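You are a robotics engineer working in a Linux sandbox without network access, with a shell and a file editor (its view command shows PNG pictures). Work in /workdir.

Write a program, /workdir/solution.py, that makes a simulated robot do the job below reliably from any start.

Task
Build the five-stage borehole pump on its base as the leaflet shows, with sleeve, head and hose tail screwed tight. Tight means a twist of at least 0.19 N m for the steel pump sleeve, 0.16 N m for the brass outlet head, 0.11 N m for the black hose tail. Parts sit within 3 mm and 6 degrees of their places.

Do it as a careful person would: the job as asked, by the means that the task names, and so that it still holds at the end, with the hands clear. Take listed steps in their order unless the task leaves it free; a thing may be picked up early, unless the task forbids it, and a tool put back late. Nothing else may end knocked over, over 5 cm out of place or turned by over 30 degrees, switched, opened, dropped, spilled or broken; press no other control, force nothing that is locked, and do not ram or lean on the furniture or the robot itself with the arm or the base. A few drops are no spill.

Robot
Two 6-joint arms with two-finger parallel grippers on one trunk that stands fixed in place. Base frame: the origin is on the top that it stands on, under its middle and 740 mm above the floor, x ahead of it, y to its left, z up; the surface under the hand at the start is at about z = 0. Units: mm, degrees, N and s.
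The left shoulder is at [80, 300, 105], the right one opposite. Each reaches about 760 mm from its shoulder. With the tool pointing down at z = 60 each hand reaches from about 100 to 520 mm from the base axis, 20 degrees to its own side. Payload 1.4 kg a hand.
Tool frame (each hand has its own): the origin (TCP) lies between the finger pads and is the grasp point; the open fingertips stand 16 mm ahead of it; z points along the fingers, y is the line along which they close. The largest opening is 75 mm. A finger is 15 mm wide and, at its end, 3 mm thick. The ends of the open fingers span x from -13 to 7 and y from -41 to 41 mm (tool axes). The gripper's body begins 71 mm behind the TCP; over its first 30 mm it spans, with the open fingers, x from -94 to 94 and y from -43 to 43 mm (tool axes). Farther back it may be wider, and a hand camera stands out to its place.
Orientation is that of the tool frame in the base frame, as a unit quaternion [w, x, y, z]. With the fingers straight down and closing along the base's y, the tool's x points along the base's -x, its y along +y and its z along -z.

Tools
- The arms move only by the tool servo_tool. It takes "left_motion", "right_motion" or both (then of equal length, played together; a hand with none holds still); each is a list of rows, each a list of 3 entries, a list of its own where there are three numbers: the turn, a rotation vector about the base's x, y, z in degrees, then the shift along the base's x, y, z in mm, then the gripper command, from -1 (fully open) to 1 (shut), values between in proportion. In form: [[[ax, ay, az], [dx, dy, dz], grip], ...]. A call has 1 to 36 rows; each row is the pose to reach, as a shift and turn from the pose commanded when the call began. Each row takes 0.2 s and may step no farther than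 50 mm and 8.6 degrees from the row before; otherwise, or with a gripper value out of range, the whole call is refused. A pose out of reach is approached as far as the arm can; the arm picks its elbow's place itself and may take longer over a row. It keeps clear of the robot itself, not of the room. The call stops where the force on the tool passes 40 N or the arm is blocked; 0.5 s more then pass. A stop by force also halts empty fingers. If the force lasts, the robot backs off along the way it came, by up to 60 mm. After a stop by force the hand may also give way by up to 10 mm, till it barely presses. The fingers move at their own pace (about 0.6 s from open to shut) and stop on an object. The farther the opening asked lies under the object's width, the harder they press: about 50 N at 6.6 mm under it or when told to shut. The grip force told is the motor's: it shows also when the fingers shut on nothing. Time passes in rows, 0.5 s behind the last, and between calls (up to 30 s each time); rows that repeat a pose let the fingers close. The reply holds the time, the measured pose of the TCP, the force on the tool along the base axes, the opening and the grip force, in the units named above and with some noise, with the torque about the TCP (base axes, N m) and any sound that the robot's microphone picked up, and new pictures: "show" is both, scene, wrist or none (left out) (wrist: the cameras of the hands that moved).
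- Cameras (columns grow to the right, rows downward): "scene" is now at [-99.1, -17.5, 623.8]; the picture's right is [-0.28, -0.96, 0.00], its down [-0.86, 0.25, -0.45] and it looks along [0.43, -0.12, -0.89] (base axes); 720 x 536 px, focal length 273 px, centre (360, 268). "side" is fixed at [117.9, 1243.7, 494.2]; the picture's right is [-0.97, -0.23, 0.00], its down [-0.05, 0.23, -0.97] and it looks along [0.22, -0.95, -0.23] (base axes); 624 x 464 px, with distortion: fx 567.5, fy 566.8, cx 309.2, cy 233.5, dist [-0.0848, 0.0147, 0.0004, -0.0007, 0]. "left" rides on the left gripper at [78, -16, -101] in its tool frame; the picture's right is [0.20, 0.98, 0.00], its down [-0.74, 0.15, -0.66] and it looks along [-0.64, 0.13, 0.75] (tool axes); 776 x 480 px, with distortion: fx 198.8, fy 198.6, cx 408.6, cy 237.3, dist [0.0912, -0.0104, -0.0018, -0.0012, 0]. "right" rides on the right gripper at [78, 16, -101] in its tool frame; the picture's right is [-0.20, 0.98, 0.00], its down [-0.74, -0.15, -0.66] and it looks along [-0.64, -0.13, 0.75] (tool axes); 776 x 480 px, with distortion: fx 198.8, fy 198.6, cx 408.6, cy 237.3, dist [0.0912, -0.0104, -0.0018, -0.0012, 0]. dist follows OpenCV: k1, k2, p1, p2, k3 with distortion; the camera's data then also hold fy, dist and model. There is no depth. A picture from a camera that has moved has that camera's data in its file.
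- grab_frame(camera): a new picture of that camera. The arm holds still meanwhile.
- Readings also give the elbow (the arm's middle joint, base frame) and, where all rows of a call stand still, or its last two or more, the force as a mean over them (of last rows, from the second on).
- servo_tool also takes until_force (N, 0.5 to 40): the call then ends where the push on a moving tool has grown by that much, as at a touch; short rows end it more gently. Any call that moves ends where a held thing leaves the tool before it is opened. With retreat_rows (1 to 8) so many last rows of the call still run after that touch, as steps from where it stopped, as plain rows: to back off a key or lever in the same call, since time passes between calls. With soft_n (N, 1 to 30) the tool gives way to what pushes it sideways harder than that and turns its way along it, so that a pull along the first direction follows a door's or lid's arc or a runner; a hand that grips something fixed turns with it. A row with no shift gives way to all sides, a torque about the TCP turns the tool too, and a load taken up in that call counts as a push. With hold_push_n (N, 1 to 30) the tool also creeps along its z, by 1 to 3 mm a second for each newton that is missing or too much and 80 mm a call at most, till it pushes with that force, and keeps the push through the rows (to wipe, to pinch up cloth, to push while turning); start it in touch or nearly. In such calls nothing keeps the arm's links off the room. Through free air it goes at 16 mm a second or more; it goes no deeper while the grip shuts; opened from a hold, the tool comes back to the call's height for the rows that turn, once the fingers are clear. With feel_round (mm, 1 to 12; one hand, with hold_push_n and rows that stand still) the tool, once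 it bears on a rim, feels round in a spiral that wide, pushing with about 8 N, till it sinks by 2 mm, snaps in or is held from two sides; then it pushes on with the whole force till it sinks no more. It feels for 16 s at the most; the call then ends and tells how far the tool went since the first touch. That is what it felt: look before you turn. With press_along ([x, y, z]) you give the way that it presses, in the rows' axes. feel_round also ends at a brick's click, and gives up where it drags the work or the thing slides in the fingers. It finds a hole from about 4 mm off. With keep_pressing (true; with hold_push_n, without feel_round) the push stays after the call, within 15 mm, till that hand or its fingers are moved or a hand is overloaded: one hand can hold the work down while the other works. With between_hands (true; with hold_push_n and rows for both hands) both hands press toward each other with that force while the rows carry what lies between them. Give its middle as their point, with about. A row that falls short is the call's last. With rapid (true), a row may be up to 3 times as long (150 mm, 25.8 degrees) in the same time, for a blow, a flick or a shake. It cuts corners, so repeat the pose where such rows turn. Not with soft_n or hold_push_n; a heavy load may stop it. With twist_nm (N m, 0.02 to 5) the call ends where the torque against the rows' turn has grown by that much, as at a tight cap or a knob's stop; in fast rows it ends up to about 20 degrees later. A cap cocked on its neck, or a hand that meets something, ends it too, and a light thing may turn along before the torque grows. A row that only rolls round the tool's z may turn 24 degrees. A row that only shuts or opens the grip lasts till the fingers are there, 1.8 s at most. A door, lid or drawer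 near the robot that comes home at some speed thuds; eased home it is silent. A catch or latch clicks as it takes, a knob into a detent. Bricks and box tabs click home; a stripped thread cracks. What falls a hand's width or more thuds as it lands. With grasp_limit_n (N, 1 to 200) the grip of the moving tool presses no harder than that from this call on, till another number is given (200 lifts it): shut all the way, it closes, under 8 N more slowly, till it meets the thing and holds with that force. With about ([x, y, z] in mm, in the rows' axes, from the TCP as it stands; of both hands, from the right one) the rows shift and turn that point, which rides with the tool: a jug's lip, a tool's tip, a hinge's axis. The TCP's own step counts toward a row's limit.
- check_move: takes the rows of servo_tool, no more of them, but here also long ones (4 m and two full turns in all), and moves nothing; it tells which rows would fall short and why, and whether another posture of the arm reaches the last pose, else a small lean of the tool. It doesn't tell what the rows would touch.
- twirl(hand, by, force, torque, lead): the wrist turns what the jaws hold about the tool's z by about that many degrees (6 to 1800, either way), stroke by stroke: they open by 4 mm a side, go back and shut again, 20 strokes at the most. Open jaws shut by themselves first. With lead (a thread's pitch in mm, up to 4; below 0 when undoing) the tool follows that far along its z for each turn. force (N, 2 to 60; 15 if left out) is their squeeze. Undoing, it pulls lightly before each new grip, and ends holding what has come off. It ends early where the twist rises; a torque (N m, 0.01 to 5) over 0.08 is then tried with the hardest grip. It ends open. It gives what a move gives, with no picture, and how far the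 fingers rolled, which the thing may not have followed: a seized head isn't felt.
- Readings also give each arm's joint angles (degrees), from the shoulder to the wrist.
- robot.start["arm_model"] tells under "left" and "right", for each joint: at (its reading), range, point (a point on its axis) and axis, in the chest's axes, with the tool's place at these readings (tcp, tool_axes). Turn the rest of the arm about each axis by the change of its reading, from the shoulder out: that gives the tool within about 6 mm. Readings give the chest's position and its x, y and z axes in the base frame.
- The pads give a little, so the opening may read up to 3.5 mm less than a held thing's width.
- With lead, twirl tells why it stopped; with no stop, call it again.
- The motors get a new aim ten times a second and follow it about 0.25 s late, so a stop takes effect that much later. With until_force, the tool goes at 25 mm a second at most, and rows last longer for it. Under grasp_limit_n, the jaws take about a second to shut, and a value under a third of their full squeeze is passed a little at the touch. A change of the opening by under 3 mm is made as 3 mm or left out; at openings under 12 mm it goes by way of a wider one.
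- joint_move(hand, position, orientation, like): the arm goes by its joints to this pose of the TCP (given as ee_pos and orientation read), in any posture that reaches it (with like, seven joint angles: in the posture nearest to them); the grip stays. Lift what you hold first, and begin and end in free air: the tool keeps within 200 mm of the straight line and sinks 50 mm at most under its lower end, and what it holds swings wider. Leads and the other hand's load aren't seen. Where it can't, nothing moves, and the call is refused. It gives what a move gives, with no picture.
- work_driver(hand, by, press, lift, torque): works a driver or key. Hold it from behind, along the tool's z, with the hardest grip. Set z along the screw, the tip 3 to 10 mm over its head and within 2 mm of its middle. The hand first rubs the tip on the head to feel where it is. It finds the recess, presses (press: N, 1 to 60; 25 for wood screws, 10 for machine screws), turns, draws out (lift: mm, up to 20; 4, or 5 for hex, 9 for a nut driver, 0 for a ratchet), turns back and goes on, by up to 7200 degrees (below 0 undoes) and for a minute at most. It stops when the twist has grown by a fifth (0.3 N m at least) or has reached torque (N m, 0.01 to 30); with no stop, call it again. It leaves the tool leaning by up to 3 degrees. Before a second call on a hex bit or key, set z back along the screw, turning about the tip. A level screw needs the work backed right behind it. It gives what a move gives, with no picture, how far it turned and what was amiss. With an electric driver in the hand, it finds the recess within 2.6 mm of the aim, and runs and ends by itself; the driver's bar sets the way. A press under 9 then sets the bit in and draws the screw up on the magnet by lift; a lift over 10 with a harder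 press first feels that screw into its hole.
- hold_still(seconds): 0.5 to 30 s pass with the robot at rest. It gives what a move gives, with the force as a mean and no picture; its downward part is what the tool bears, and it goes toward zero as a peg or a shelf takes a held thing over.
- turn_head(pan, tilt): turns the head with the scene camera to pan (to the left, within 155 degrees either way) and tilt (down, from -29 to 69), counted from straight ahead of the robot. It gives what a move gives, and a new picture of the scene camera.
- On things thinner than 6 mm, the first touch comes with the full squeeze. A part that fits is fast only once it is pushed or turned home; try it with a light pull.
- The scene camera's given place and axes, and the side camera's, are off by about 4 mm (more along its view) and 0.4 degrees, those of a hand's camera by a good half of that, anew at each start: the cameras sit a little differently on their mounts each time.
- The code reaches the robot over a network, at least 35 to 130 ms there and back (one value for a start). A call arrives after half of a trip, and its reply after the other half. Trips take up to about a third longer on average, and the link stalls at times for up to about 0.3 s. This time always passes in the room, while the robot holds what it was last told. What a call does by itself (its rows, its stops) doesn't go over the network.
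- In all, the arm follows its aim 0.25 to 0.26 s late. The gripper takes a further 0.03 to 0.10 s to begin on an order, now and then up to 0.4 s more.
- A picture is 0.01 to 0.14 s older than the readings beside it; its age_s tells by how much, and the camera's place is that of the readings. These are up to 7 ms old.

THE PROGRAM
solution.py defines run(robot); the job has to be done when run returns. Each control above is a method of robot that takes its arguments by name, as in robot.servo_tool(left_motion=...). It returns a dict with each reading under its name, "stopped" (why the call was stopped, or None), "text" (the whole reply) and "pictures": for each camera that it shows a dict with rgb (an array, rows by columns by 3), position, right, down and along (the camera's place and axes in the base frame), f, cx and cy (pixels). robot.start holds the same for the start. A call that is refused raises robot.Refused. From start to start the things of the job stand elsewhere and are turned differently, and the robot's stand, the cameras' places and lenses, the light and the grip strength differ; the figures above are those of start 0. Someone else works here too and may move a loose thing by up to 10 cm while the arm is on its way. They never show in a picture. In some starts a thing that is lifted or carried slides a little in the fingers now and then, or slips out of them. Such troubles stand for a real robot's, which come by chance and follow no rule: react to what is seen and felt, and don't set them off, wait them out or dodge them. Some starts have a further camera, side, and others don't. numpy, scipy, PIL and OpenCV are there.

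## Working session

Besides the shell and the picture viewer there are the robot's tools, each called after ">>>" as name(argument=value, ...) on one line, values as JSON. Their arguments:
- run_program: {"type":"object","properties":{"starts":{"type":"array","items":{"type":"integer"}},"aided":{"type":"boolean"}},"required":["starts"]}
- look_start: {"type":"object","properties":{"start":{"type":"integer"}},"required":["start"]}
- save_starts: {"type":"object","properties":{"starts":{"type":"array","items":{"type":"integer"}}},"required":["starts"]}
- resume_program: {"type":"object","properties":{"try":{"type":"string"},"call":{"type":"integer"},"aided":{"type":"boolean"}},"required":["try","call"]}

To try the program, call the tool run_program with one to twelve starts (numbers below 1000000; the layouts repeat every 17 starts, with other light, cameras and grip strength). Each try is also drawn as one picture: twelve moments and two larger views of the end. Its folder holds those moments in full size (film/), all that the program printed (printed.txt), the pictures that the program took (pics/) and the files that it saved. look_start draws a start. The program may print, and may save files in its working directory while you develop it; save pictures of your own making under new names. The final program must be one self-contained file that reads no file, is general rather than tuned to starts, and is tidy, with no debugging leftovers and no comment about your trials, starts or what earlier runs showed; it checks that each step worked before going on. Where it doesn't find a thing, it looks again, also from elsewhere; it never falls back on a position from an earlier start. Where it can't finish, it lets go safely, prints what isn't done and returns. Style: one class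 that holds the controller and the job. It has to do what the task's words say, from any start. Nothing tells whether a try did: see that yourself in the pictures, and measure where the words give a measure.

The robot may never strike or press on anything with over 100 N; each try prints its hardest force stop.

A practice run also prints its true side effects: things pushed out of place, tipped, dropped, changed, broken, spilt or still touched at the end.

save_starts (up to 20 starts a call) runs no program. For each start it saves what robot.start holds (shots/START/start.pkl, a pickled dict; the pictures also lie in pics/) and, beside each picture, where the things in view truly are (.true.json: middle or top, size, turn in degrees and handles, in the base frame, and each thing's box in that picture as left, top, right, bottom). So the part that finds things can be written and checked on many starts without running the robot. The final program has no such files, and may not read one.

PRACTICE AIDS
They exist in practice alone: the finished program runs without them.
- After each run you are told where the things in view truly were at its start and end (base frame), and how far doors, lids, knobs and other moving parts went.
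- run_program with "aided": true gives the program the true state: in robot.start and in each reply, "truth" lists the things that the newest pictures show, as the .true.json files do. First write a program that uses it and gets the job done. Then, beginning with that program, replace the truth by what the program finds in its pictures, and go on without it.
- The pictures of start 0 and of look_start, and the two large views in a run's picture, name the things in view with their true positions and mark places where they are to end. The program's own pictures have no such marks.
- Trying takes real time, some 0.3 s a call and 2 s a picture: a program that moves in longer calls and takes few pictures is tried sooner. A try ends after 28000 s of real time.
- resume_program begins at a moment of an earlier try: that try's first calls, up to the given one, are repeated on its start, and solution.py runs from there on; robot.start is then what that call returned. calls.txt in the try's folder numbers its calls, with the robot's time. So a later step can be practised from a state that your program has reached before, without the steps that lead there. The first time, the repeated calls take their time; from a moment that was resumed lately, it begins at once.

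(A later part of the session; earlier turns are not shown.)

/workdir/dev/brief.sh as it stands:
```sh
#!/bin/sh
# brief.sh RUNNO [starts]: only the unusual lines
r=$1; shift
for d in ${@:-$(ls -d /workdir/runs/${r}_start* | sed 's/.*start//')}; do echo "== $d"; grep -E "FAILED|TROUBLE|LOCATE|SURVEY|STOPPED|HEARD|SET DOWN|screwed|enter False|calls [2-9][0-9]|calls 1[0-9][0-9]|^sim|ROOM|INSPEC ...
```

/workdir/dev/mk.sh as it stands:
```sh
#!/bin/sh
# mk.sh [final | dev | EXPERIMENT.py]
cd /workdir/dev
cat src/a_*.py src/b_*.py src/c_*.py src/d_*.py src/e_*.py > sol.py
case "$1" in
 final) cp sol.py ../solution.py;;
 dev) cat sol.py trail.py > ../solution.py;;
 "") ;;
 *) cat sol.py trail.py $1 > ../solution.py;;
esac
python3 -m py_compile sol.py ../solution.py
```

```bash
cd /workdir/dev; ./mk.sh dev; tail -c 300 ../solution.py; ls ../runs | tail -5; awk 'length>120{print FILENAME":"FNR": "length}' src/*.py
```

```text
nd: s.say('  screwed',kind,r[0].name,r[1]))
traced('unscrew',lambda s,r,kind: s.say('  unscrewed',s.where(r)))
traced('make_room',lambda s,r,part: s.say(' MAKE ROOM for',_part(part),'by',_part(r and r.part)))
traced('study',lambda s,r,part: s.say(' STUDY',_part(part),'->',r and _part(s.parts[-1])))
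037_start213
037_start214
037_start215
038_start206
039_start209
```

>>> run_program(starts=[398,399,400,401,402,403,404,405,406,407,408,409])

```text
start 398: the program ran to its end; ended at 1953 s after 862 calls; force stops 0; side effects: none; picture: runs/040_start398/film.png
truly, at the start (base frame, mm): strainer ring middle [365.0, 261.0, 15.0], turned -34.0 degrees; orange stage impeller middle [332.0, 140.0, 9.0], turned 7.0 degrees; grey diffuser middle [194.0, -76.0, 10.0], turned 73.0 degrees; orange stage impeller middle [164.0, 181.0, 9.0], turned 42.0 degrees; grey diffuser middle [205.0, 63.0, 10.0], turned 47.0 degrees; orange stage impeller middle [365.0, 60.0, 9.0], turned -170.0 degrees; grey diffuser middle [333.0, -249.0, 10.0], turned 26.0 degrees; orange stage impeller middle [459.0, 177.0, 9.0], turned -86.0 degrees; grey diffuser middle [207.0, -229.0, 10.0], turned -165.0 degrees; orange stage impeller middle [370.0, 361.0, 9.0], turned -35.0 degrees; grey diffuser middle [426.0, -157.0, 10.0], turned -147.0 degrees; white bearing spider middle [196.0, 269.0, 6.0], turned 21.0 degrees; red check valve middle [422.0, -310.0, 13.0], turned -142.0 degrees; steel pump sleeve middle [465.0, 19.0, 30.0], turned -69.0 degrees; brass outlet head middle [673.0, -295.0, 19.0], turned -102.0 degrees; black hose tail middle [387.0, -464.0, 23.0], turned 124.0 degrees
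truly, at the end (base frame, mm): strainer ring middle [370.0, -21.0, 47.0], turned -69.0 degrees; orange stage impeller middle [370.0, -20.0, 81.0], turned 28.0 degrees; grey diffuser middle [370.0, -21.0, 100.0], turned 98.0 degrees; orange stage impeller middle [370.0, -20.0, 138.0], turned 30.0 degrees; grey diffuser middle [370.0, -21.0, 119.0], turned 20.0 degrees; orange stage impeller middle [370.0, -20.0, 157.0], turned -90.0 degrees; grey diffuser middle [369.0, -21.0, 138.0], turned 38.0 degrees; orange stage impeller middle [370.0, -20.0, 119.0], turned -90.0 degrees; grey diffuser middle [370.0, -21.0, 157.0], turned -123.0 degrees; orange stage impeller middle [370.0, -20.0, 100.0], turned -90.0 degrees; grey diffuser middle [370.0, -20.0, 81.0], turned -124.0 degrees; white bearing spider middle [370.0, -20.0, 173.0], turned -17.0 degrees; red check valve middle [370.0, -20.0, 221.0], turned -97.0 degrees; steel pump sleeve middle [370.0, -20.0, 126.0], turned -148.0 degrees; brass outlet head middle [370.0, -20.0, 201.0], turned -99.0 degrees; black hose tail middle [370.0, -20.0, 232.0], turned -163.0 degrees

start 399: the program ran to its end; ended at 3185 s after 1367 calls; force stops 0; side effects: none; picture: runs/040_start399/film.png
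truly, at the start (base frame, mm): strainer ring middle [211.0, 340.0, 15.0], turned -90.0 degrees; orange stage impeller middle [342.0, -165.0, 9.0], turned -31.0 degrees; grey diffuser middle [242.0, 132.0, 10.0], turned 103.0 degrees; orange stage impeller middle [252.0, -112.0, 9.0], turned -167.0 degrees; grey diffuser middle [439.0, -388.0, 10.0], turned 63.0 degrees; orange stage impeller middle [575.0, 315.0, 9.0], turned 64.0 degrees; grey diffuser middle [198.0, 32.0, 10.0], turned 115.0 degrees; orange stage impeller middle [335.0, 215.0, 9.0], turned 107.0 degrees; grey diffuser middle [345.0, -248.0, 10.0], turned 4.0 degrees; orange stage impeller middle [292.0, 281.0, 9.0], turned -5.0 degrees; grey diffuser middle [237.0, -341.0, 10.0], turned 164.0 degrees; white bearing spider middle [437.0, 226.0, 6.0], turned -87.0 degrees; red check valve middle [539.0, -31.0, 13.0], turned 103.0 degrees; steel pump sleeve middle [418.0, 75.0, 30.0], turned -15.0 degrees; brass outlet head middle [465.0, -81.0, 19.0], turned 176.0 degrees; black hose tail middle [472.0, -191.0, 23.0], turned 105.0 degrees
truly, at the end (base frame, mm): strainer ring middle [370.0, -20.0, 47.0], turned -74.0 degrees; grey diffuser middle [370.0, -21.0, 138.0], turned 110.0 degrees; orange stage impeller middle [370.0, -20.0, 81.0], turned -150.0 degrees; grey diffuser middle [369.0, -20.0, 119.0], turned 110.0 degrees; orange stage impeller middle [370.0, -20.0, 157.0], turned 25.0 degrees; grey diffuser middle [370.0, -20.0, 81.0], turned 121.0 degrees; orange stage impeller middle [370.0, -20.0, 119.0], turned 87.0 degrees; grey diffuser middle [370.0, -20.0, 100.0], turned 49.0 degrees; orange stage impeller middle [370.0, -20.0, 138.0], turned -34.0 degrees; grey diffuser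 middle [369.0, -21.0, 157.0], turned -155.0 degrees; white bearing spider middle [370.0, -20.0, 173.0], turned -160.0 degrees; red check valve middle [370.0, -21.0, 221.0], turned 116.0 degrees; steel pump sleeve middle [370.0, -20.0, 126.0], turned -101.0 degrees; brass outlet head middle [370.0, -20.0, 201.0], turned 158.0 degrees; black hose tail middle [370.0, -20.0, 232.0], turned 127.0 degrees; clear starter cover middle [410.0, 630.0, 40.0], turned -90.0 degrees

start 400: the program ran to its end; ended at 2597 s after 1143 calls; force stops 0; side effects: none; picture: runs/040_start400/film.png
truly, at the start (base frame, mm): strainer ring middle [618.0, 269.0, 15.0], turned -60.0 degrees; orange stage impeller middle [477.0, -48.0, 9.0], turned -66.0 degrees; grey diffuser middle [262.0, -165.0, 10.0], turned 61.0 degrees; orange stage impeller middle [274.0, 169.0, 9.0], turned 164.0 degrees; grey diffuser middle [557.0, -349.0, 10.0], turned 153.0 degrees; orange stage impeller middle [495.0, 91.0, 9.0], turned -87.0 degrees; grey diffuser middle [455.0, -160.0, 10.0], turned -43.0 degrees; orange stage impeller middle [310.0, 361.0, 9.0], turned 9.0 degrees; grey diffuser middle [301.0, -307.0, 10.0], turned -82.0 degrees; orange stage impeller middle [325.0, 275.0, 9.0], turned -96.0 degrees; grey diffuser middle [505.0, -441.0, 10.0], turned 35.0 degrees; white bearing spider middle [452.0, 226.0, 6.0], turned 90.0 degrees; red check valve middle [371.0, -261.0, 13.0], turned 129.0 degrees; steel pump sleeve middle [185.0, -8.0, 30.0], turned -44.0 degrees; brass outlet head middle [188.0, -254.0, 19.0], turned -101.0 degrees; black hose tail middle [478.0, -330.0, 23.0], turned 11.0 degrees
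truly, at the end (base frame, mm): strainer ring middle [370.0, -20.0, 47.0], turned -75.0 degrees; grey diffuser middle [370.0, -19.0, 157.0], turned 101.0 degrees; orange stage impeller middle [370.0, -20.0, 138.0], turned 150.0 degrees; grey diffuser middle [370.0, -19.0, 138.0], turned -155.0 degrees; orange stage impeller middle [370.0, -20.0, 81.0], turned -90.0 degrees; grey diffuser middle [369.0, -20.0, 81.0], turned -21.0 degrees; orange stage impeller middle [370.0, -20.0, 119.0], turned -30.0 degrees; grey diffuser middle [370.0, -20.0, 119.0], turned -59.0 degrees; orange stage impeller middle [370.0, -20.0, 157.0], turned -150.0 degrees; grey diffuser middle [370.0, -19.0, 100.0], turned 96.0 degrees; white bearing spider middle [370.0, -20.0, 173.0], turned 22.0 degrees; red check valve middle [369.0, -20.0, 221.0], turned 162.0 degrees; steel pump sleeve middle [370.0, -20.0, 126.0], turned 172.0 degrees; brass outlet head middle [370.0, -20.0, 201.0], turned -26.0 degrees; black hose tail middle [370.0, -20.0, 232.0], turned 63.0 degrees

start 401: the program ran to its end; ended at 3579 s after 1684 calls; force stops 0; side effects: none; picture: runs/040_start401/film.png
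truly, at the start (base frame, mm): strainer ring middle [432.0, 223.0, 15.0], turned 180.0 degrees; orange stage impeller middle [194.0, -96.0, 9.0], turned -2.0 degrees; grey diffuser middle [375.0, -97.0, 10.0], turned 55.0 degrees; orange stage impeller middle [345.0, 168.0, 9.0], turned 151.0 degrees; grey diffuser middle [502.0, -70.0, 10.0], turned -82.0 degrees; orange stage impeller middle [291.0, 71.0, 9.0], turned -180.0 degrees; grey diffuser middle [468.0, 46.0, 10.0], turned 12.0 degrees; orange stage impeller middle [186.0, 212.0, 9.0], turned -156.0 degrees; grey diffuser middle [475.0, 130.0, 10.0], turned -27.0 degrees; orange stage impeller middle [269.0, 282.0, 9.0], turned -29.0 degrees; grey diffuser middle [308.0, -234.0, 10.0], turned 123.0 degrees; white bearing spider middle [408.0, 489.0, 6.0], turned -94.0 degrees; red check valve middle [626.0, -147.0, 13.0], turned -6.0 degrees; steel pump sleeve middle [582.0, 451.0, 30.0], turned -86.0 degrees; brass outlet head middle [556.0, -321.0, 19.0], turned -81.0 degrees; black hose tail middle [438.0, -273.0, 23.0], turned 122.0 degrees
truly, at the end (base frame, mm): strainer ring middle [370.0, 79.0, 47.0], turned 160.0 degrees; grey diffuser middle [369.0, 81.0, 157.0], turned 71.0 degrees; orange stage impeller middle [370.0, 80.0, 138.0], turned -150.0 degrees; grey diffuser middle [370.0, 81.0, 81.0], turned -87.0 degrees; orange stage impeller middle [370.0, 80.0, 157.0], turned 149.0 degrees; grey diffuser middle [369.0, 81.0, 119.0], turned 6.0 degrees; orange stage impeller middle [370.0, 80.0, 119.0], turned -149.0 degrees; grey diffuser middle [370.0, 80.0, 100.0], turned -11.0 degrees; orange stage impeller middle [370.0, 80.0, 81.0], turned -90.0 degrees; white bearing spider middle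 [370.0, 80.0, 173.0], turned -148.0 degrees; steel pump sleeve middle [370.0, 80.0, 126.0], turned 162.0 degrees; brass outlet head middle [433.0, 405.0, 19.0], turned 9.0 degrees; black hose tail middle [433.0, 405.0, 50.0], turned 120.0 degrees

start 402: the program ran to its end; ended at 1963 s after 860 calls; force stops 0; side effects: none; picture: runs/040_start402/film.png
truly, at the start (base frame, mm): strainer ring middle [488.0, 121.0, 15.0], turned -11.0 degrees; orange stage impeller middle [156.0, 13.0, 9.0], turned -5.0 degrees; grey diffuser middle [363.0, -165.0, 10.0], turned -115.0 degrees; orange stage impeller middle [270.0, 297.0, 9.0], turned -92.0 degrees; grey diffuser middle [196.0, -305.0, 10.0], turned -163.0 degrees; orange stage impeller middle [590.0, 291.0, 9.0], turned 19.0 degrees; grey diffuser middle [521.0, -350.0, 10.0], turned 84.0 degrees; orange stage impeller middle [392.0, 164.0, 9.0], turned 18.0 degrees; grey diffuser middle [249.0, -76.0, 10.0], turned 179.0 degrees; orange stage impeller middle [220.0, 149.0, 9.0], turned 12.0 degrees; grey diffuser middle [467.0, -435.0, 10.0], turned -157.0 degrees; white bearing spider middle [291.0, 64.0, 6.0], turned 34.0 degrees; red check valve middle [145.0, -129.0, 13.0], turned 0.0 degrees; steel pump sleeve middle [438.0, 312.0, 30.0], turned 124.0 degrees; brass outlet head middle [333.0, -285.0, 19.0], turned 140.0 degrees; black hose tail middle [500.0, -144.0, 23.0], turned -62.0 degrees
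truly, at the end (base frame, mm): strainer ring middle [370.0, -19.0, 47.0], turned -37.0 degrees; orange stage impeller middle [370.0, -20.0, 100.0], turned 30.0 degrees; grey diffuser middle [370.0, -20.0, 81.0], turned -93.0 degrees; orange stage impeller middle [370.0, -20.0, 119.0], turned -150.0 degrees; grey diffuser middle [370.0, -19.0, 157.0], turned -81.0 degrees; orange stage impeller middle [370.0, -20.0, 157.0], turned -31.0 degrees; grey diffuser middle [370.0, -19.0, 138.0], turned 117.0 degrees; orange stage impeller middle [370.0, -20.0, 81.0], turned 26.0 degrees; grey diffuser middle [371.0, -19.0, 100.0], turned 160.0 degrees; grey diffuser middle [370.0, -19.0, 119.0], turned -95.0 degrees; white bearing spider middle [370.0, -20.0, 173.0], turned 30.0 degrees; red check valve middle [369.0, -19.0, 221.0], turned 34.0 degrees; steel pump sleeve middle [370.0, -20.0, 126.0], turned 134.0 degrees; brass outlet head middle [370.0, -20.0, 201.0], turned -178.0 degrees; black hose tail middle [370.0, -20.0, 232.0], turned -40.0 degrees

start 403: the program ran to its end; ended at 2681 s after 1197 calls; force stops 0; side effects: none; picture: runs/040_start403/film.png
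truly, at the start (base frame, mm): strainer ring middle [474.0, 415.0, 15.0], turned -58.0 degrees; orange stage impeller middle [317.0, 91.0, 9.0], turned -126.0 degrees; grey diffuser middle [239.0, 23.0, 10.0], turned 88.0 degrees; orange stage impeller middle [75.0, 148.0, 9.0], turned 161.0 degrees; grey diffuser middle [430.0, -120.0, 10.0], turned -35.0 degrees; orange stage impeller middle [223.0, 126.0, 9.0], turned -43.0 degrees; grey diffuser middle [334.0, -373.0, 10.0], turned 20.0 degrees; orange stage impeller middle [587.0, 333.0, 9.0], turned -87.0 degrees; grey diffuser middle [226.0, -170.0, 10.0], turned -175.0 degrees; orange stage impeller middle [310.0, 267.0, 9.0], turned -20.0 degrees; grey diffuser middle [251.0, -359.0, 10.0], turned 104.0 degrees; white bearing spider middle [400.0, 294.0, 6.0], turned 17.0 degrees; red check valve middle [559.0, -280.0, 13.0], turned -30.0 degrees; steel pump sleeve middle [198.0, 365.0, 30.0], turned 145.0 degrees; brass outlet head middle [284.0, -69.0, 19.0], turned 103.0 degrees; black hose tail middle [283.0, -258.0, 23.0], turned 69.0 degrees
truly, at the end (base frame, mm): strainer ring middle [369.0, -20.0, 47.0], turned -119.0 degrees; orange stage impeller middle [370.0, -20.0, 81.0], turned -150.0 degrees; grey diffuser middle [370.0, -20.0, 119.0], turned 99.0 degrees; grey diffuser middle [370.0, -20.0, 81.0], turned -66.0 degrees; orange stage impeller middle [370.0, -20.0, 100.0], turned -90.0 degrees; grey diffuser middle [370.0, -20.0, 100.0], turned 78.0 degrees; orange stage impeller middle [370.0, -20.0, 119.0], turned -150.0 degrees; grey diffuser middle [370.0, -20.0, 138.0], turned -147.0 degrees; orange stage impeller middle [370.0, -20.0, 157.0], turned -35.0 degrees; grey diffuser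 middle [370.0, -20.0, 157.0], turned -147.0 degrees; white bearing spider middle [369.0, -20.0, 173.0], turned -59.0 degrees; steel pump sleeve middle [370.0, -20.0, 126.0], turned -84.0 degrees; brass outlet head middle [370.0, -20.0, 201.0], turned 107.0 degrees; black hose tail middle [370.0, -20.0, 232.0], turned 130.0 degrees; clear starter cover middle [410.0, 630.0, 40.0], turned -90.0 degrees

start 404: the program ran to its end; ended at 1964 s after 892 calls; force stops 0; side effects: none; picture: runs/040_start404/film.png
truly, at the start (base frame, mm): strainer ring middle [556.0, 288.0, 15.0], turned 163.0 degrees; orange stage impeller middle [179.0, 251.0, 9.0], turned -101.0 degrees; grey diffuser middle [366.0, -206.0, 10.0], turned -85.0 degrees; orange stage impeller middle [333.0, 430.0, 9.0], turned -9.0 degrees; grey diffuser middle [470.0, -413.0, 10.0], turned -14.0 degrees; orange stage impeller middle [281.0, -84.0, 9.0], turned -81.0 degrees; grey diffuser middle [529.0, -272.0, 10.0], turned 118.0 degrees; orange stage impeller middle [326.0, 138.0, 9.0], turned -67.0 degrees; grey diffuser middle [463.0, -117.0, 10.0], turned 111.0 degrees; orange stage impeller middle [289.0, 49.0, 9.0], turned -142.0 degrees; grey diffuser middle [195.0, -304.0, 10.0], turned -157.0 degrees; white bearing spider middle [456.0, 150.0, 6.0], turned 7.0 degrees; red check valve middle [374.0, -100.0, 13.0], turned 115.0 degrees; steel pump sleeve middle [135.0, 89.0, 30.0], turned 33.0 degrees; brass outlet head middle [154.0, -28.0, 19.0], turned 59.0 degrees; black hose tail middle [340.0, -421.0, 23.0], turned -91.0 degrees
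truly, at the end (base frame, mm): strainer ring middle [369.0, -20.0, 47.0], turned 137.0 degrees; orange stage impeller middle [370.0, -20.0, 157.0], turned -151.0 degrees; grey diffuser middle [371.0, -20.0, 100.0], turned -63.0 degrees; orange stage impeller middle [370.0, -20.0, 119.0], turned -87.0 degrees; grey diffuser middle [371.0, -20.0, 119.0], turned 49.0 degrees; orange stage impeller middle [370.0, -20.0, 100.0], turned -87.0 degrees; grey diffuser middle [370.0, -19.0, 138.0], turned 160.0 degrees; orange stage impeller middle [370.0, -20.0, 81.0], turned -90.0 degrees; grey diffuser middle [371.0, -20.0, 81.0], turned 133.0 degrees; orange stage impeller middle [370.0, -20.0, 138.0], turned -90.0 degrees; grey diffuser middle [370.0, -19.0, 157.0], turned -58.0 degrees; white bearing spider middle [370.0, -19.0, 173.0], turned -17.0 degrees; steel pump sleeve middle [370.0, -20.0, 126.0], turned 137.0 degrees; brass outlet head middle [370.0, -20.0, 201.0], turned 94.0 degrees; black hose tail middle [370.0, -20.0, 232.0], turned -19.0 degrees

start 405: the program ran to its end; ended at 2041 s after 896 calls; force stops 0; side effects: none; picture: runs/040_start405/film.png
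truly, at the start (base frame, mm): strainer ring middle [457.0, 166.0, 15.0], turned 90.0 degrees; orange stage impeller middle [211.0, 325.0, 9.0], turned -129.0 degrees; grey diffuser middle [234.0, 86.0, 10.0], turned -146.0 degrees; orange stage impeller middle [501.0, 333.0, 9.0], turned -77.0 degrees; grey diffuser middle [201.0, -158.0, 10.0], turned -100.0 degrees; orange stage impeller middle [381.0, 290.0, 9.0], turned 156.0 degrees; grey diffuser middle [364.0, -203.0, 10.0], turned -123.0 degrees; orange stage impeller middle [295.0, 309.0, 9.0], turned 132.0 degrees; grey diffuser middle [362.0, -322.0, 10.0], turned -85.0 degrees; orange stage impeller middle [240.0, 195.0, 9.0], turned 11.0 degrees; grey diffuser middle [403.0, -106.0, 10.0], turned 69.0 degrees; white bearing spider middle [590.0, 279.0, 6.0], turned 169.0 degrees; red check valve middle [436.0, 53.0, 13.0], turned -134.0 degrees; steel pump sleeve middle [229.0, -48.0, 30.0], turned 166.0 degrees; brass outlet head middle [338.0, -427.0, 19.0], turned 43.0 degrees; black hose tail middle [586.0, -323.0, 23.0], turned 129.0 degrees
truly, at the end (base frame, mm): strainer ring middle [370.0, -20.0, 47.0], turned 61.0 degrees; orange stage impeller middle [370.0, -20.0, 157.0], turned 90.0 degrees; grey diffuser middle [370.0, -21.0, 100.0], turned -142.0 degrees; orange stage impeller middle [370.0, -20.0, 119.0], turned -150.0 degrees; grey diffuser middle [370.0, -20.0, 157.0], turned -150.0 degrees; orange stage impeller middle [370.0, -20.0, 100.0], turned 90.0 degrees; grey diffuser middle [370.0, -20.0, 119.0], turned -101.0 degrees; orange stage impeller middle [370.0, -20.0, 81.0], turned 90.0 degrees; grey diffuser middle [370.0, -20.0, 138.0], turned -42.0 degrees; orange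 stage impeller middle [370.0, -20.0, 138.0], turned -30.0 degrees; grey diffuser middle [371.0, -20.0, 81.0], turned 11.0 degrees; white bearing spider middle [370.0, -20.0, 173.0], turned 124.0 degrees; red check valve middle [369.0, -20.0, 221.0], turned -60.0 degrees; steel pump sleeve middle [370.0, -20.0, 126.0], turned -137.0 degrees; brass outlet head middle [370.0, -20.0, 201.0], turned 114.0 degrees; black hose tail middle [370.0, -20.0, 232.0], turned 162.0 degrees

start 406: the program ran to its end; ended at 2924 s after 1229 calls; force stops 0; side effects: none; picture: runs/040_start406/film.png
truly, at the start (base frame, mm): strainer ring middle [427.0, 145.0, 15.0], turned -122.0 degrees; orange stage impeller middle [267.0, -319.0, 9.0], turned -136.0 degrees; grey diffuser middle [244.0, -159.0, 10.0], turned 33.0 degrees; orange stage impeller middle [132.0, 35.0, 9.0], turned 91.0 degrees; grey diffuser middle [142.0, -442.0, 10.0], turned 149.0 degrees; orange stage impeller middle [617.0, 96.0, 9.0], turned -175.0 degrees; grey diffuser middle [485.0, -396.0, 10.0], turned -70.0 degrees; orange stage impeller middle [458.0, -282.0, 9.0], turned -3.0 degrees; grey diffuser middle [536.0, -574.0, 10.0], turned 166.0 degrees; orange stage impeller middle [282.0, 196.0, 9.0], turned 58.0 degrees; grey diffuser middle [422.0, -583.0, 10.0], turned -37.0 degrees; white bearing spider middle [319.0, 19.0, 6.0], turned -170.0 degrees; red check valve middle [412.0, -380.0, 13.0], turned 158.0 degrees; steel pump sleeve middle [456.0, -98.0, 30.0], turned -133.0 degrees; brass outlet head middle [342.0, -488.0, 19.0], turned -75.0 degrees; black hose tail middle [341.0, -304.0, 23.0], turned -75.0 degrees
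truly, at the end (base frame, mm): strainer ring middle [370.0, -220.0, 47.0], turned -160.0 degrees; orange stage impeller middle [370.0, -220.0, 100.0], turned -90.0 degrees; grey diffuser middle [370.0, -219.0, 119.0], turned -16.0 degrees; orange stage impeller middle [370.0, -220.0, 119.0], turned -30.0 degrees; grey diffuser middle [370.0, -220.0, 157.0], turned 179.0 degrees; orange stage impeller middle [370.0, -220.0, 157.0], turned 88.0 degrees; grey diffuser middle [370.0, -220.0, 81.0], turned -54.0 degrees; orange stage impeller middle [370.0, -220.0, 81.0], turned 30.0 degrees; grey diffuser middle [370.0, -220.0, 100.0], turned -137.0 degrees; orange stage impeller middle [370.0, -220.0, 138.0], turned 29.0 degrees; grey diffuser middle [370.0, -220.0, 138.0], turned 12.0 degrees; white bearing spider middle [370.0, -219.0, 173.0], turned -173.0 degrees; steel pump sleeve middle [370.0, -220.0, 126.0], turned 48.0 degrees; brass outlet head middle [370.0, -220.0, 201.0], turned -23.0 degrees; black hose tail middle [370.0, -220.0, 232.0], turned -129.0 degrees; clear starter cover middle [410.0, 430.0, 40.0], turned -90.0 degrees

start 407: the program ran to its end; ended at 2727 s after 1135 calls; force stops 0; side effects: none; picture: runs/040_start407/film.png
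truly, at the start (base frame, mm): strainer ring middle [482.0, 264.0, 15.0], turned 19.0 degrees; orange stage impeller middle [320.0, 3.0, 9.0], turned 88.0 degrees; grey diffuser middle [172.0, -177.0, 10.0], turned -89.0 degrees; orange stage impeller middle [275.0, -96.0, 9.0], turned -171.0 degrees; grey diffuser middle [375.0, -338.0, 10.0], turned 176.0 degrees; orange stage impeller middle [297.0, -213.0, 9.0], turned 79.0 degrees; grey diffuser middle [180.0, -23.0, 10.0], turned 135.0 degrees; orange stage impeller middle [493.0, -39.0, 9.0], turned -72.0 degrees; grey diffuser middle [399.0, -28.0, 10.0], turned -41.0 degrees; orange stage impeller middle [336.0, 116.0, 9.0], turned -126.0 degrees; grey diffuser middle [213.0, -371.0, 10.0], turned -88.0 degrees; white bearing spider middle [108.0, 85.0, 6.0], turned -9.0 degrees; red check valve middle [445.0, -123.0, 13.0], turned -34.0 degrees; steel pump sleeve middle [481.0, 130.0, 30.0], turned 121.0 degrees; brass outlet head middle [308.0, -542.0, 19.0], turned -176.0 degrees; black hose tail middle [491.0, -273.0, 23.0], turned -111.0 degrees
truly, at the end (base frame, mm): strainer ring middle [370.0, -120.0, 47.0], turned 21.0 degrees; orange stage impeller middle [370.0, -120.0, 119.0], turned 89.0 degrees; grey diffuser middle [370.0, -119.0, 138.0], turned -62.0 degrees; orange stage impeller middle [370.0, -120.0, 157.0], turned -150.0 degrees; grey diffuser middle [370.0, -119.0, 119.0], turned -125.0 degrees; orange stage impeller middle [370.0, -120.0, 100.0], turned 90.0 degrees; grey diffuser middle [370.0, -119.0, 100.0], turned 94.0 degrees; orange stage impeller middle [370.0, -120.0, 81.0], turned -30.0 degrees; grey diffuser middle [370.0, -119.0, 81.0], turned 5.0 degrees; grey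 diffuser middle [370.0, -119.0, 157.0], turned 0.0 degrees; white bearing spider middle [370.0, -120.0, 173.0], turned -127.0 degrees; red check valve middle [370.0, -121.0, 221.0], turned -58.0 degrees; steel pump sleeve middle [370.0, -120.0, 126.0], turned -102.0 degrees; brass outlet head middle [370.0, -120.0, 201.0], turned -112.0 degrees; black hose tail middle [370.0, -120.0, 232.0], turned -81.0 degrees; clear starter cover middle [410.0, 530.0, 40.0], turned -90.0 degrees

start 408: the program ran to its end; ended at 1993 s after 856 calls; force stops 0; side effects: none; picture: runs/040_start408/film.png
truly, at the start (base frame, mm): strainer ring middle [620.0, 354.0, 15.0], turned -159.0 degrees; orange stage impeller middle [477.0, -60.0, 9.0], turned 16.0 degrees; grey diffuser middle [241.0, -212.0, 10.0], turned -24.0 degrees; orange stage impeller middle [331.0, 183.0, 9.0], turned 170.0 degrees; grey diffuser middle [384.0, -138.0, 10.0], turned -103.0 degrees; orange stage impeller middle [370.0, 257.0, 9.0], turned 167.0 degrees; grey diffuser middle [352.0, -476.0, 10.0], turned 175.0 degrees; orange stage impeller middle [376.0, 111.0, 9.0], turned -81.0 degrees; grey diffuser middle [408.0, -392.0, 10.0], turned -75.0 degrees; orange stage impeller middle [299.0, 82.0, 9.0], turned -155.0 degrees; grey diffuser middle [466.0, -256.0, 10.0], turned 17.0 degrees; white bearing spider middle [515.0, 268.0, 6.0], turned -93.0 degrees; red check valve middle [322.0, -351.0, 13.0], turned -140.0 degrees; steel pump sleeve middle [240.0, -19.0, 30.0], turned -163.0 degrees; brass outlet head middle [466.0, 57.0, 19.0], turned -85.0 degrees; black hose tail middle [215.0, -310.0, 23.0], turned -154.0 degrees
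truly, at the end (base frame, mm): strainer ring middle [370.0, -20.0, 47.0], turned 149.0 degrees; orange stage impeller middle [370.0, -20.0, 81.0], turned 31.0 degrees; grey diffuser middle [370.0, -19.0, 138.0], turned 37.0 degrees; grey diffuser middle [371.0, -20.0, 119.0], turned -72.0 degrees; orange stage impeller middle [370.0, -20.0, 138.0], turned 150.0 degrees; grey diffuser middle [370.0, -19.0, 157.0], turned -163.0 degrees; orange stage impeller middle [370.0, -20.0, 157.0], turned -95.0 degrees; grey diffuser middle [370.0, -20.0, 81.0], turned -14.0 degrees; orange stage impeller middle [370.0, -20.0, 119.0], turned -150.0 degrees; grey diffuser middle [371.0, -20.0, 100.0], turned 58.0 degrees; white bearing spider middle [370.0, -19.0, 173.0], turned -138.0 degrees; red check valve middle [370.0, -21.0, 221.0], turned -59.0 degrees; steel pump sleeve middle [370.0, -20.0, 126.0], turned 135.0 degrees; brass outlet head middle [370.0, -20.0, 201.0], turned -100.0 degrees; black hose tail middle [370.0, -20.0, 232.0], turned 178.0 degrees

start 409: the program ran to its end; ended at 2118 s after 910 calls; force stops 0; side effects: none; picture: runs/040_start409/film.png
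truly, at the start (base frame, mm): strainer ring middle [464.0, 290.0, 15.0], turned -83.0 degrees; orange stage impeller middle [485.0, 35.0, 9.0], turned -45.0 degrees; grey diffuser middle [232.0, -266.0, 10.0], turned -111.0 degrees; orange stage impeller middle [370.0, 104.0, 9.0], turned 154.0 degrees; grey diffuser middle [175.0, -23.0, 10.0], turned -11.0 degrees; orange stage impeller middle [302.0, -108.0, 9.0], turned 78.0 degrees; grey diffuser middle [498.0, -317.0, 10.0], turned -125.0 degrees; orange stage impeller middle [485.0, 123.0, 9.0], turned -124.0 degrees; grey diffuser middle [272.0, 20.0, 10.0], turned 105.0 degrees; orange stage impeller middle [484.0, 394.0, 9.0], turned 130.0 degrees; grey diffuser middle [479.0, -51.0, 10.0], turned -15.0 degrees; white bearing spider middle [354.0, 201.0, 6.0], turned -171.0 degrees; red check valve middle [185.0, -118.0, 13.0], turned -46.0 degrees; steel pump sleeve middle [359.0, 363.0, 30.0], turned 35.0 degrees; brass outlet head middle [436.0, -198.0, 19.0], turned 67.0 degrees; black hose tail middle [422.0, -280.0, 23.0], turned 93.0 degrees
truly, at the end (base frame, mm): strainer ring middle [369.0, -20.0, 47.0], turned -130.0 degrees; orange stage impeller middle [370.0, -20.0, 100.0], turned -29.0 degrees; grey diffuser middle [369.0, -20.0, 157.0], turned -149.0 degrees; orange stage impeller middle [370.0, -20.0, 138.0], turned 149.0 degrees; grey diffuser middle [370.0, -19.0, 100.0], turned -37.0 degrees; orange stage impeller middle [370.0, -20.0, 119.0], turned 92.0 degrees; grey diffuser middle [370.0, -19.0, 119.0], turned -73.0 degrees; orange stage impeller middle [370.0, -20.0, 81.0], turned -150.0 degrees; grey diffuser middle [369.0, -20.0, 138.0], turned 55.0 degrees; orange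 stage impeller middle [370.0, -20.0, 157.0], turned -30.0 degrees; white bearing spider middle [370.0, -20.0, 173.0], turned 163.0 degrees; red check valve middle [370.0, -19.0, 221.0], turned -23.0 degrees; steel pump sleeve middle [370.0, -20.0, 126.0], turned 134.0 degrees; brass outlet head middle [370.0, -20.0, 201.0], turned 119.0 degrees; black hose tail middle [370.0, -20.0, 232.0], turned 135.0 degrees
```

```bash
cd /workdir/dev; ./brief.sh 040 398 399 400 402 403 404 405 406 407 408 409 2>&1 | cut -c1-150 | head -90; grep -E "built|Not done" ../runs/040_start*/out.txt
```

```text
== 398
[552 1379s] PICK FAILED 74.5 
sim 1952 real 4384 cpu 615
== 399
   STOPPED 40 stopped in row 4 (left hand): the held thing left the tool; the commanded pose is now the measured one
[40 107s] TROUBLE a part slipped out of the fingers
[46 131s]   LOCATE strainer [205. 345.  13.] t1 b30 s0.74 None
[111 298s]   LOCATE None None
[111 298s] PICK FAILED 75.0 
   STOPPED 351 stopped in row 6 (right hand): the held thing left the tool; the commanded pose is now the measured one
[351 932s] TROUBLE a part slipped out of the fingers
[357 951s]   LOCATE diffuser [ 288. -278.    7.] t1 b61 s0.75 None
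[417 1138s] PICK FAILED 74.6 
[590 1526s]   INSPECT [-0.5 -0.2 -2.6  0.2  0.8] 3.0 
[758 1856s]   screwed head right None
[773 1899s]  SET DOWN head [400. 430.  19.] t0 b0 s2.00
[773 1899s] TROUBLE its thread doesn't take
[813 1967s]   INSPECT [ 0.2 -0.1 -5.8  0.3  1.2] 3.0 
[829 2008s]  SET DOWN head [ 410. -400.   19.] t0 b0 s2.00
[829 2008s] ===== 13 head  REVERSED
[894 2202s]   unscrewed r [-5.5 -1.1 92.2] tilt [ 2.4 -0.1] F [ 3.4 -0.2 -2.8] o 59.5
[906 2241s]   draw_off True r [  0.6   0.4 193.4] tilt [ 0.3 -0.2] F [-2.3 -0.3 -4.9] o 59.5
[913 2287s]  SET DOWN sleeve [ 330. -210.   30.] t90 b-54 s2.00
[913 2287s] ===== 11 spider DOUBT 
[918 2301s]   INSPECT [ 0.   0.2  0.1 -0.1  0.3] 3.0 
[1202 2878s]  HAND SURVEY right 2
sim 3185 real 6417 cpu 877
== 400
[583 1365s]   INSPECT [-0.4 -0.4 -4.3 -0.1  1.8] 3.0 
[598 1408s]  SET DOWN head [ 400. -430.   19.] t0 b0 s2.00
[598 1408s] ===== 13 head  REVERSED
[658 1597s]   unscrewed r [-5.4 -0.7 89.9] tilt [ 2.3 -0.3] F [ 2.6 -0.6 -2.3] o 59.5
[673 1649s]   draw_off True r [ -0.3  -0.3 193. ] tilt [ 0.2 -0.1] F [-1.2 -0.5 -6.1] o 59.5
[680 1680s]  SET DOWN sleeve [390. 170.  30.] t90 b-5 s2.00
[680 1680s] ===== 11 spider DOUBT 
[685 1695s]   INSPECT [ 0.6  0.7  0.  -0.1  0.5] 3.0 
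[720 1806s]   INSPECT [-0.   0.4 -0.5  0.3  1.3] 3.0 
[870 2079s]   enter True calls 27 rim 187.5 r [ -0.4  -0.  184. ] tilt [0.5 0.2] F [ 1.3 -0.2 -1. ] o 59.2
sim 2596 real 5509 cpu 719
== 402
[345 902s]  SET DOWN diffuser [ 400. -180.   10.] t0 b0 s2.00
sim 1963 real 4444 cpu 601
== 403
[608 1422s]   INSPECT [-0.2  0.  -4.   0.1  1.4] 3.0 
[623 1463s]  SET DOWN head [ 420. -360.   19.] t0 b0 s2.00
[623 1463s] ===== 13 head  REVERSED
[689 1658s]   unscrewed r [-5.4 -1.5 89.6] tilt [ 2.4 -0.1] F [ 2.5 -0.2 -2.7] o 59.5
[704 1714s]   draw_off True r [  0.    0.2 192.7] tilt [-0. -0.] F [-2.4 -0.3 -5.1] o 59.5
[711 1742s]  SET DOWN sleeve [370. 170.  30.] t90 b-3 s2.00
[711 1742s] ===== 11 spider DOUBT 
[716 1758s]   INSPECT [ 0.3 -0.2  0.3 -0.3 -0. ] 3.0 
[751 1861s]   INSPECT [ 0.   0.1 -0.5  0.3  1.3] 3.0 
[911 2146s]   enter True calls 30 rim 187.5 r [ -0.2   0.2 183.7] tilt [0.3 0.2] F [ 1.6  0.1 -1.9] o 59.0
sim 2681 real 5846 cpu 723
== 404
[371 906s]  SET DOWN diffuser [ 410. -200.   10.] t0 b0 s2.00
sim 1964 real 4281 cpu 555
== 405
sim 2041 real 4605 cpu 643
== 406
[287 741s]   LOCATE None None
[287 741s] PICK FAILED 74.5 
[319 835s]  HAND SURVEY right 7
[334 880s]  SET DOWN impeller [190.  40.   9.] t0 b0 s2.00
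   STOPPED 347 stopped in row 5 (right hand): the held thing left the tool; the commanded pose is now the measured one
[347 908s] TROUBLE a part slipped out of the fingers
[353 930s]   LOCATE impeller [248.  14.  14.] t1 b-97 s0.81 None
[396 1070s]  SET DOWN diffuser [190.  40.  10.] t0 b0 s2.00
[631 1596s]   INSPECT [-0.6 -0.1 -5.   0.6  1.1] 3.0 
[646 1636s]  SET DOWN head [190.  40.  19.] t0 b0 s2.00
[646 1636s] ===== 13 head  REVERSED
   STOPPED 715 stopped in row 20 (right hand): the held thing left the tool; the commanded pose is now the measured one
[715 1838s] GLIDE FAILED unscrew
[721 1859s]   unscrewed r [-4.1  0.1 95.5] tilt [ 1.8 -0.2] F [ 2.6  0.1 -3. ] o 59.5
[733 1899s]   draw_off True r [ -3.5  -0.3 190.9] tilt [ 0.9 -0.1] F [-1.5 -0.1 -5.5] o 59.5
[740 1947s]  SET DOWN sleeve [370. 110.  30.] t90 b-19 s2.00
[740 1947s] ===== 11 spider DOUBT 
[743 1959s]   INSPECT [ 0.2 -0.2  0.9 -1.1 -0.4] 3.0 
[801 2115s]   LOWER FAILED 65.5 l [ 1.9 -0.5 78.4] tilt [-1.7  0.2] F [10.7 -1.   1.4] o 59.5
sim 2924 real 6941 cpu 962
== 407
[225 593s]   LOCATE None None
[225 593s] PICK FAILED 75.0 
[440 1196s]   INSPECT [-0.   0.4 -0.4  0.5  1.5] 3.0 
[589 1476s]   INSPECT [-0.3  0.1 -5.2  0.1  1.2] 3.0 
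[604 1516s]  SET DOWN head [ 400. -430.   19.] t0 b0 s2.00
[604 1516s] ===== 13 head  REVERSED
[665 1708s]   unscrewed r [-5.1  0.5 93.9] tilt [ 2.2 -0.5] F [ 1.4 -1.2 -1.8] o 59.4
[677 1754s]   draw_off True r [ -2.3  -0.2 192.2] tilt [ 0.7 -0.1] F [-1.6 -0.6 -3.8] o 59.4
[684 1790s]  SET DOWN sleeve [320. 100.  30.] t90 b-3 s2.00
../runs/040_start398/out.txt:The pump is built.
../runs/040_start399/out.txt:The pump is built.
../runs/040_start400/out.txt:The pump is built.
../runs/040_start401/out.txt:Not done: fit the valve, fit the tail (it is nowhere to be seen).
../runs/040_start402/out.txt:The pump is built.
../runs/040_start403/out.txt:The pump is built.
../runs/040_start404/out.txt:The pump is built.
../runs/040_start405/out.txt:The pump is built.
../runs/040_start406/out.txt:The pump is built.
../runs/040_start407/out.txt:The pump is built.
../runs/040_start408/out.txt:The pump is built.
../runs/040_start409/out.txt:The pump is built.
```

```bash
cd /workdir/dev; awk '/===== 12 sleeve/{p=1} p' ../runs/040_start401/out.txt | cut -c1-150 | awk '/stroke/{n++; if(n%1==0){s=$0; sub(/.*stroke/,"",s); split(s,a," "); line=line" "a[1]"/"a[3]}; next} {if(line!=""){print "    strokes:"line; line=""}; print}' | head -120
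```

```text
[426 1136s v166 f296] ===== 12 sleeve  
[429 1152s v167 f296]  pick l h80 c78 sleeve [581. 448.  30.] t90 b90 s1.44
[455 1238s v179 f316]   enter True calls 10 rim 177.3 l [  0.3   1.5 163.7] tilt [-0.2 -0.1] F [-0.1 -0.9 -1.2] o 59.5
[463 1250s v181 f329]   inspect [-0.1  0.   1.5 -0.5  0. ] 3.0 
[463 1250s v181 f329] ===== 13 tighten  
    strokes: 100/0.00 100/0.00 100/0.00 100/0.00 100/0.00 100/0.00 100/0.00 100/0.00 100/0.00 100/0.00 78/0.86 6/0.93
[573 1478s v182 f330]   screwed sleeve left 3.0111111111111106
[573 1478s v182 f330] ===== 13 head  
[575 1482s v183 f330]  pick r h44 c29 head [ 557. -320.   19.] t0 b0 s1.52
[589 1511s v188 f337]    sight r [ -0.    4.2 192.6] tilt [ 1.  -0.1] F [ 2.2  1.3 -1.8] o 59.1 
[592 1513s v190 f341]    sight r [  0.3   1.8 189.8] tilt [ 0.2 -0.3] F [ 2.1  0.3 -2.1] o 59.1 
[595 1516s v192 f345]    sight r [  0.4   0.7 190.3] tilt [0.2 0.1] F [ 0.6  0.2 -4. ] o 59.1 
[598 1520s v194 f349]    sight r [  0.4   0.5 179.1] tilt [ 0.2 -0.1] F [ 2.4 -0.7 -1.4] o 59.1 
[598 1520s v194 f349]   enter True calls 9 rim 187.5 r [  0.4   0.5 179.1] tilt [ 0.2 -0.1] F [ 2.4 -0.7 -1.4] o 59.1
[602 1525s v196 f354]   inspect [-0.3  0.2 -4.7 -0.2  0.7] 3.0 
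[608 1542s v198 f359]   INSPECT [-0.3  0.2 -1.2 -0.1  1.4] 3.0 
[608 1542s v198 f359] ===== 14 tighten  
    strokes: 100/0.00 100/0.00 100/0.00 100/0.00 100/0.00 100/0.00 100/0.00 100/0.32 100/0.29 100/0.12 100/0.00 100/0.19 100/0.16 100/0.40 100/0.40 100/0.00 56/0.51 100/0.29 100/0.35
[918 2052s v199 f360]   screwed head left None
[919 2052s v200 f363]   inspect [ 0.3  0.1 -1.3 -0.4  0.4] 3.0 
[920 2059s v200 f363]  pick l h44 c37 head [372.  81. 202.] t1 b50 s3.00
[922 2066s v201 f364]   LOCATE head [371.  82. 200.] t1 b65 s0.50 None
[933 2091s v202 f365]  SET DOWN head [400. 430.  19.] t0 b0 s2.00
[933 2091s v202 f365] TROUBLE its thread doesn't take
[936 2098s v202 f365] ===== 13 head  
[937 2098s v203 f365]  pick l h44 c19 head [401. 425.  19.] t0 b0 s1.58
[953 2126s v209 f373]    sight l [ -0.8  -0.3 197.3] tilt [0.4 0.2] F [ 1.   0.5 -2. ] o 59.1 
[956 2129s v211 f377]    sight l [ -0.   -0.5 191.6] tilt [0.2 0.3] F [ 1.7  0.1 -1.9] o 59.1 
[959 2132s v213 f381]    sight l [  0.1   1.2 185.9] tilt [-0.8 -0.1] F [ 0.8 -0.1 -2.4] o 59.1 
[959 2132s v213 f381]   enter True calls 6 rim 187.5 l [  0.1   1.2 185.9] tilt [-0.8 -0.1] F [ 0.8 -0.1 -2.4] o 59.1
[963 2137s v215 f387]   inspect [-0.1  0.4 -1.   0.4  0.6] 3.0 
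[963 2137s v215 f387] ===== 14 tighten  
    strokes: 100/0.00 100/0.00 100/0.00 100/0.00 100/0.00 100/0.00 100/0.12 100/0.00 100/0.49 100/0.31 6/0.68 100/0.33 6/0.51 100/0.12 100/0.46 6/0.70
[1183 2512s v216 f388]   screwed head left 3.66111111111111
[1183 2512s v216 f388] ===== 14 valve  
[1185 2516s v217 f388]  pick r h40 c41 valve [ 626. -146.   13.] t0 b0 s1.49
[1206 2554s v224 f399]   enter True calls 4 rim 218.0 r [  0.1   1.  206.6] tilt [-0.3 -0. ] F [ 1.8 -0.2  1.8] o 10.8
[1211 2559s v226 f403]   inspect [-0.6 -0.1  0.1  0.3 -0.4] 3.0 
[1211 2559s v226 f403] ===== 15 tail  
[1214 2567s v227 f403]  pick r h44 c23 tail [ 438. -273.   23.] t0 b0 s1.55
[1228 2592s v232 f410]    sight r [ -1.6   3.1 239.2] tilt [ 0.3 -0. ] F [2.4 0.4 0.8] o 23.4 
[1232 2596s v234 f414]    sight r [ -0.3  -0.2 220.1] tilt [ 0.3 -0. ] F [1.9 0.8 1.4] o 23.4 
[1235 2600s v236 f418]    sight r [  0.4   0.3 211.8] tilt [-0.1 -0.1] F [1.4 0.5 1.7] o 23.4 
[1235 2600s v236 f418]   enter True calls 6 rim 218.0 r [  0.4   0.3 211.8] tilt [-0.1 -0.1] F [1.4 0.5 1.7] o 23.4
[1239 2606s v238 f422]   inspect [ 0.2 -0.1  1.  -0.1  0.2] 3.0 
[1239 2606s v238 f422] ===== 16 tighten  
    strokes: 100/0.00 100/0.00 100/0.00 100/0.00 100/0.00 100/0.00 100/0.00 100/0.00 100/0.00 100/0.00 100/0.00 100/0.00 100/0.00 100/0.00 100/0.00 100/0.00 100/0.00 100/0.00 100/0.00
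[1411 2936s v239 f423] GLIDE FAILED back_off
[1412 2938s v239 f423]   screwed tail left None
[1413 2938s v240 f425]   inspect [-0.1  0.4 -3.5 -1.5 -0.6] 3.0 
[1414 2944s v240 f425]  pick l h44 c49 tail [371.  82. 230.] t2 b111 s3.00
[1429 2977s v243 f428]  SET DOWN tail [410. 400.  23.] t0 b0 s2.00
[1429 2977s v243 f428] TROUBLE its thread doesn't take
[1432 2984s v243 f428] ===== 14 valve DOUBT 
[1436 2990s v245 f436]   INSPECT None None 
[1436 2990s v245 f436] ===== 14 valve  
[1441 3005s v247 f436]  HAND SURVEY left 1
[1444 3013s v248 f436]  HAND SURVEY left 1
[1447 3020s v249 f436]  HAND SURVEY left 1
[1450 3027s v250 f436]  HAND SURVEY right 1
[1453 3034s v251 f436]  HAND SURVEY left 1
[1456 3041s v252 f436]  HAND SURVEY right 1
[1459 3048s v253 f436]  HAND SURVEY left 1
[1462 3056s v254 f436]  HAND SURVEY left 1
[1465 3063s v255 f436]  HAND SURVEY right 1
[1466 3067s v255 f436] TROUBLE it is nowhere to be seen
[1468 3070s v255 f436] ===== 14 valve DOUBT 
[1472 3077s v257 f444]   INSPECT None None 
[1472 3077s v257 f444] ===== 14 valve  
[1477 3090s v259 f444]  HAND SURVEY left 1
[1480 3099s v260 f444]  HAND SURVEY left 1
[1483 3106s v261 f444]  HAND SURVEY left 1
[1486 3113s v262 f444]  HAND SURVEY right 1
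[1489 3120s v263 f444]  HAND SURVEY left 1
[1492 3127s v264 f444]  HAND SURVEY right 1
[1495 3135s v265 f444]  HAND SURVEY left 1
[1498 3143s v266 f444]  HAND SURVEY left 1
[1501 3150s v267 f444]  HAND SURVEY right 1
[1502 3153s v267 f444] TROUBLE it is nowhere to be seen
[1504 3156s v267 f444] ===== 14 valve DOUBT 
[1508 3163s v269 f452]   INSPECT None None 
[1508 3163s v269 f452] ===== 14 valve  
[1513 3177s v271 f452]  HAND SURVEY left 1
[1516 3185s v272 f452]  HAND SURVEY left 1
[1519 3193s v273 f452]  HAND SURVEY left 1
[1522 3200s v274 f452]  HAND SURVEY right 1
[1525 3207s v275 f452]  HAND SURVEY left 1
[1528 3213s v276 f452]  HAND SURVEY right 1
[1531 3221s v277 f452]  HAND SURVEY left 1
[1534 3229s v278 f452]  HAND SURVEY left 1
[1537 3235s v279 f452]  HAND SURVEY right 1
[1538 3239s v279 f452] TROUBLE it is nowhere to be seen
[1540 3242s v279 f452] ===== 14 valve DOUBT 
[1544 3248s v281 f460]   INSPECT None None 
[1544 3248s v281 f460] ===== 14 valve  
[1549 3263s v283 f460]  HAND SURVEY left 1
[1552 3271s v284 f460]  HAND SURVEY left 1
[1555 3279s v285 f460]  HAND SURVEY left 1
[1558 3285s v286 f460]  HAND SURVEY right 1
[1561 3292s v287 f460]  HAND SURVEY left 1
[1564 3298s v288 f460]  HAND SURVEY right 1
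[1567 3306s v289 f460]  HAND SURVEY left 1
[1570 3314s v290 f460]  HAND SURVEY left 1
[1573 3320s v291 f460]  HAND SURVEY right 1
[1574 3324s v291 f460] TROUBLE it is nowhere to be seen
[1576 3327s v291 f460] ===== 14 valve DOUBT 
[1580 3334s v293 f468]   INSPECT None None 
[1580 3334s v293 f468] ===== 14 valve  
[1585 3347s v295 f468]  HAND SURVEY left 1
[1588 3355s v296 f468]  HAND SURVEY left 1
[1591 3363s v297 f468]  HAND SURVEY left 1
[1594 3369s v298 f468]  HAND SURVEY right 1
[1597 3376s v299 f468]  HAND SURVEY left 1
[1600 3382s v300 f468]  HAND SURVEY right 1
[1603 3390s v301 f468]  HAND SURVEY left 1
[1606 3398s v302 f468]  HAND SURVEY left 1
[1609 3404s v303 f468]  HAND SURVEY right 1
[1610 3407s v303 f468] TROUBLE it is nowhere to be seen
[1612 3411s v303 f468] ===== 14 valve DOUBT 
[1616 3417s v305 f476]   INSPECT None None 
```

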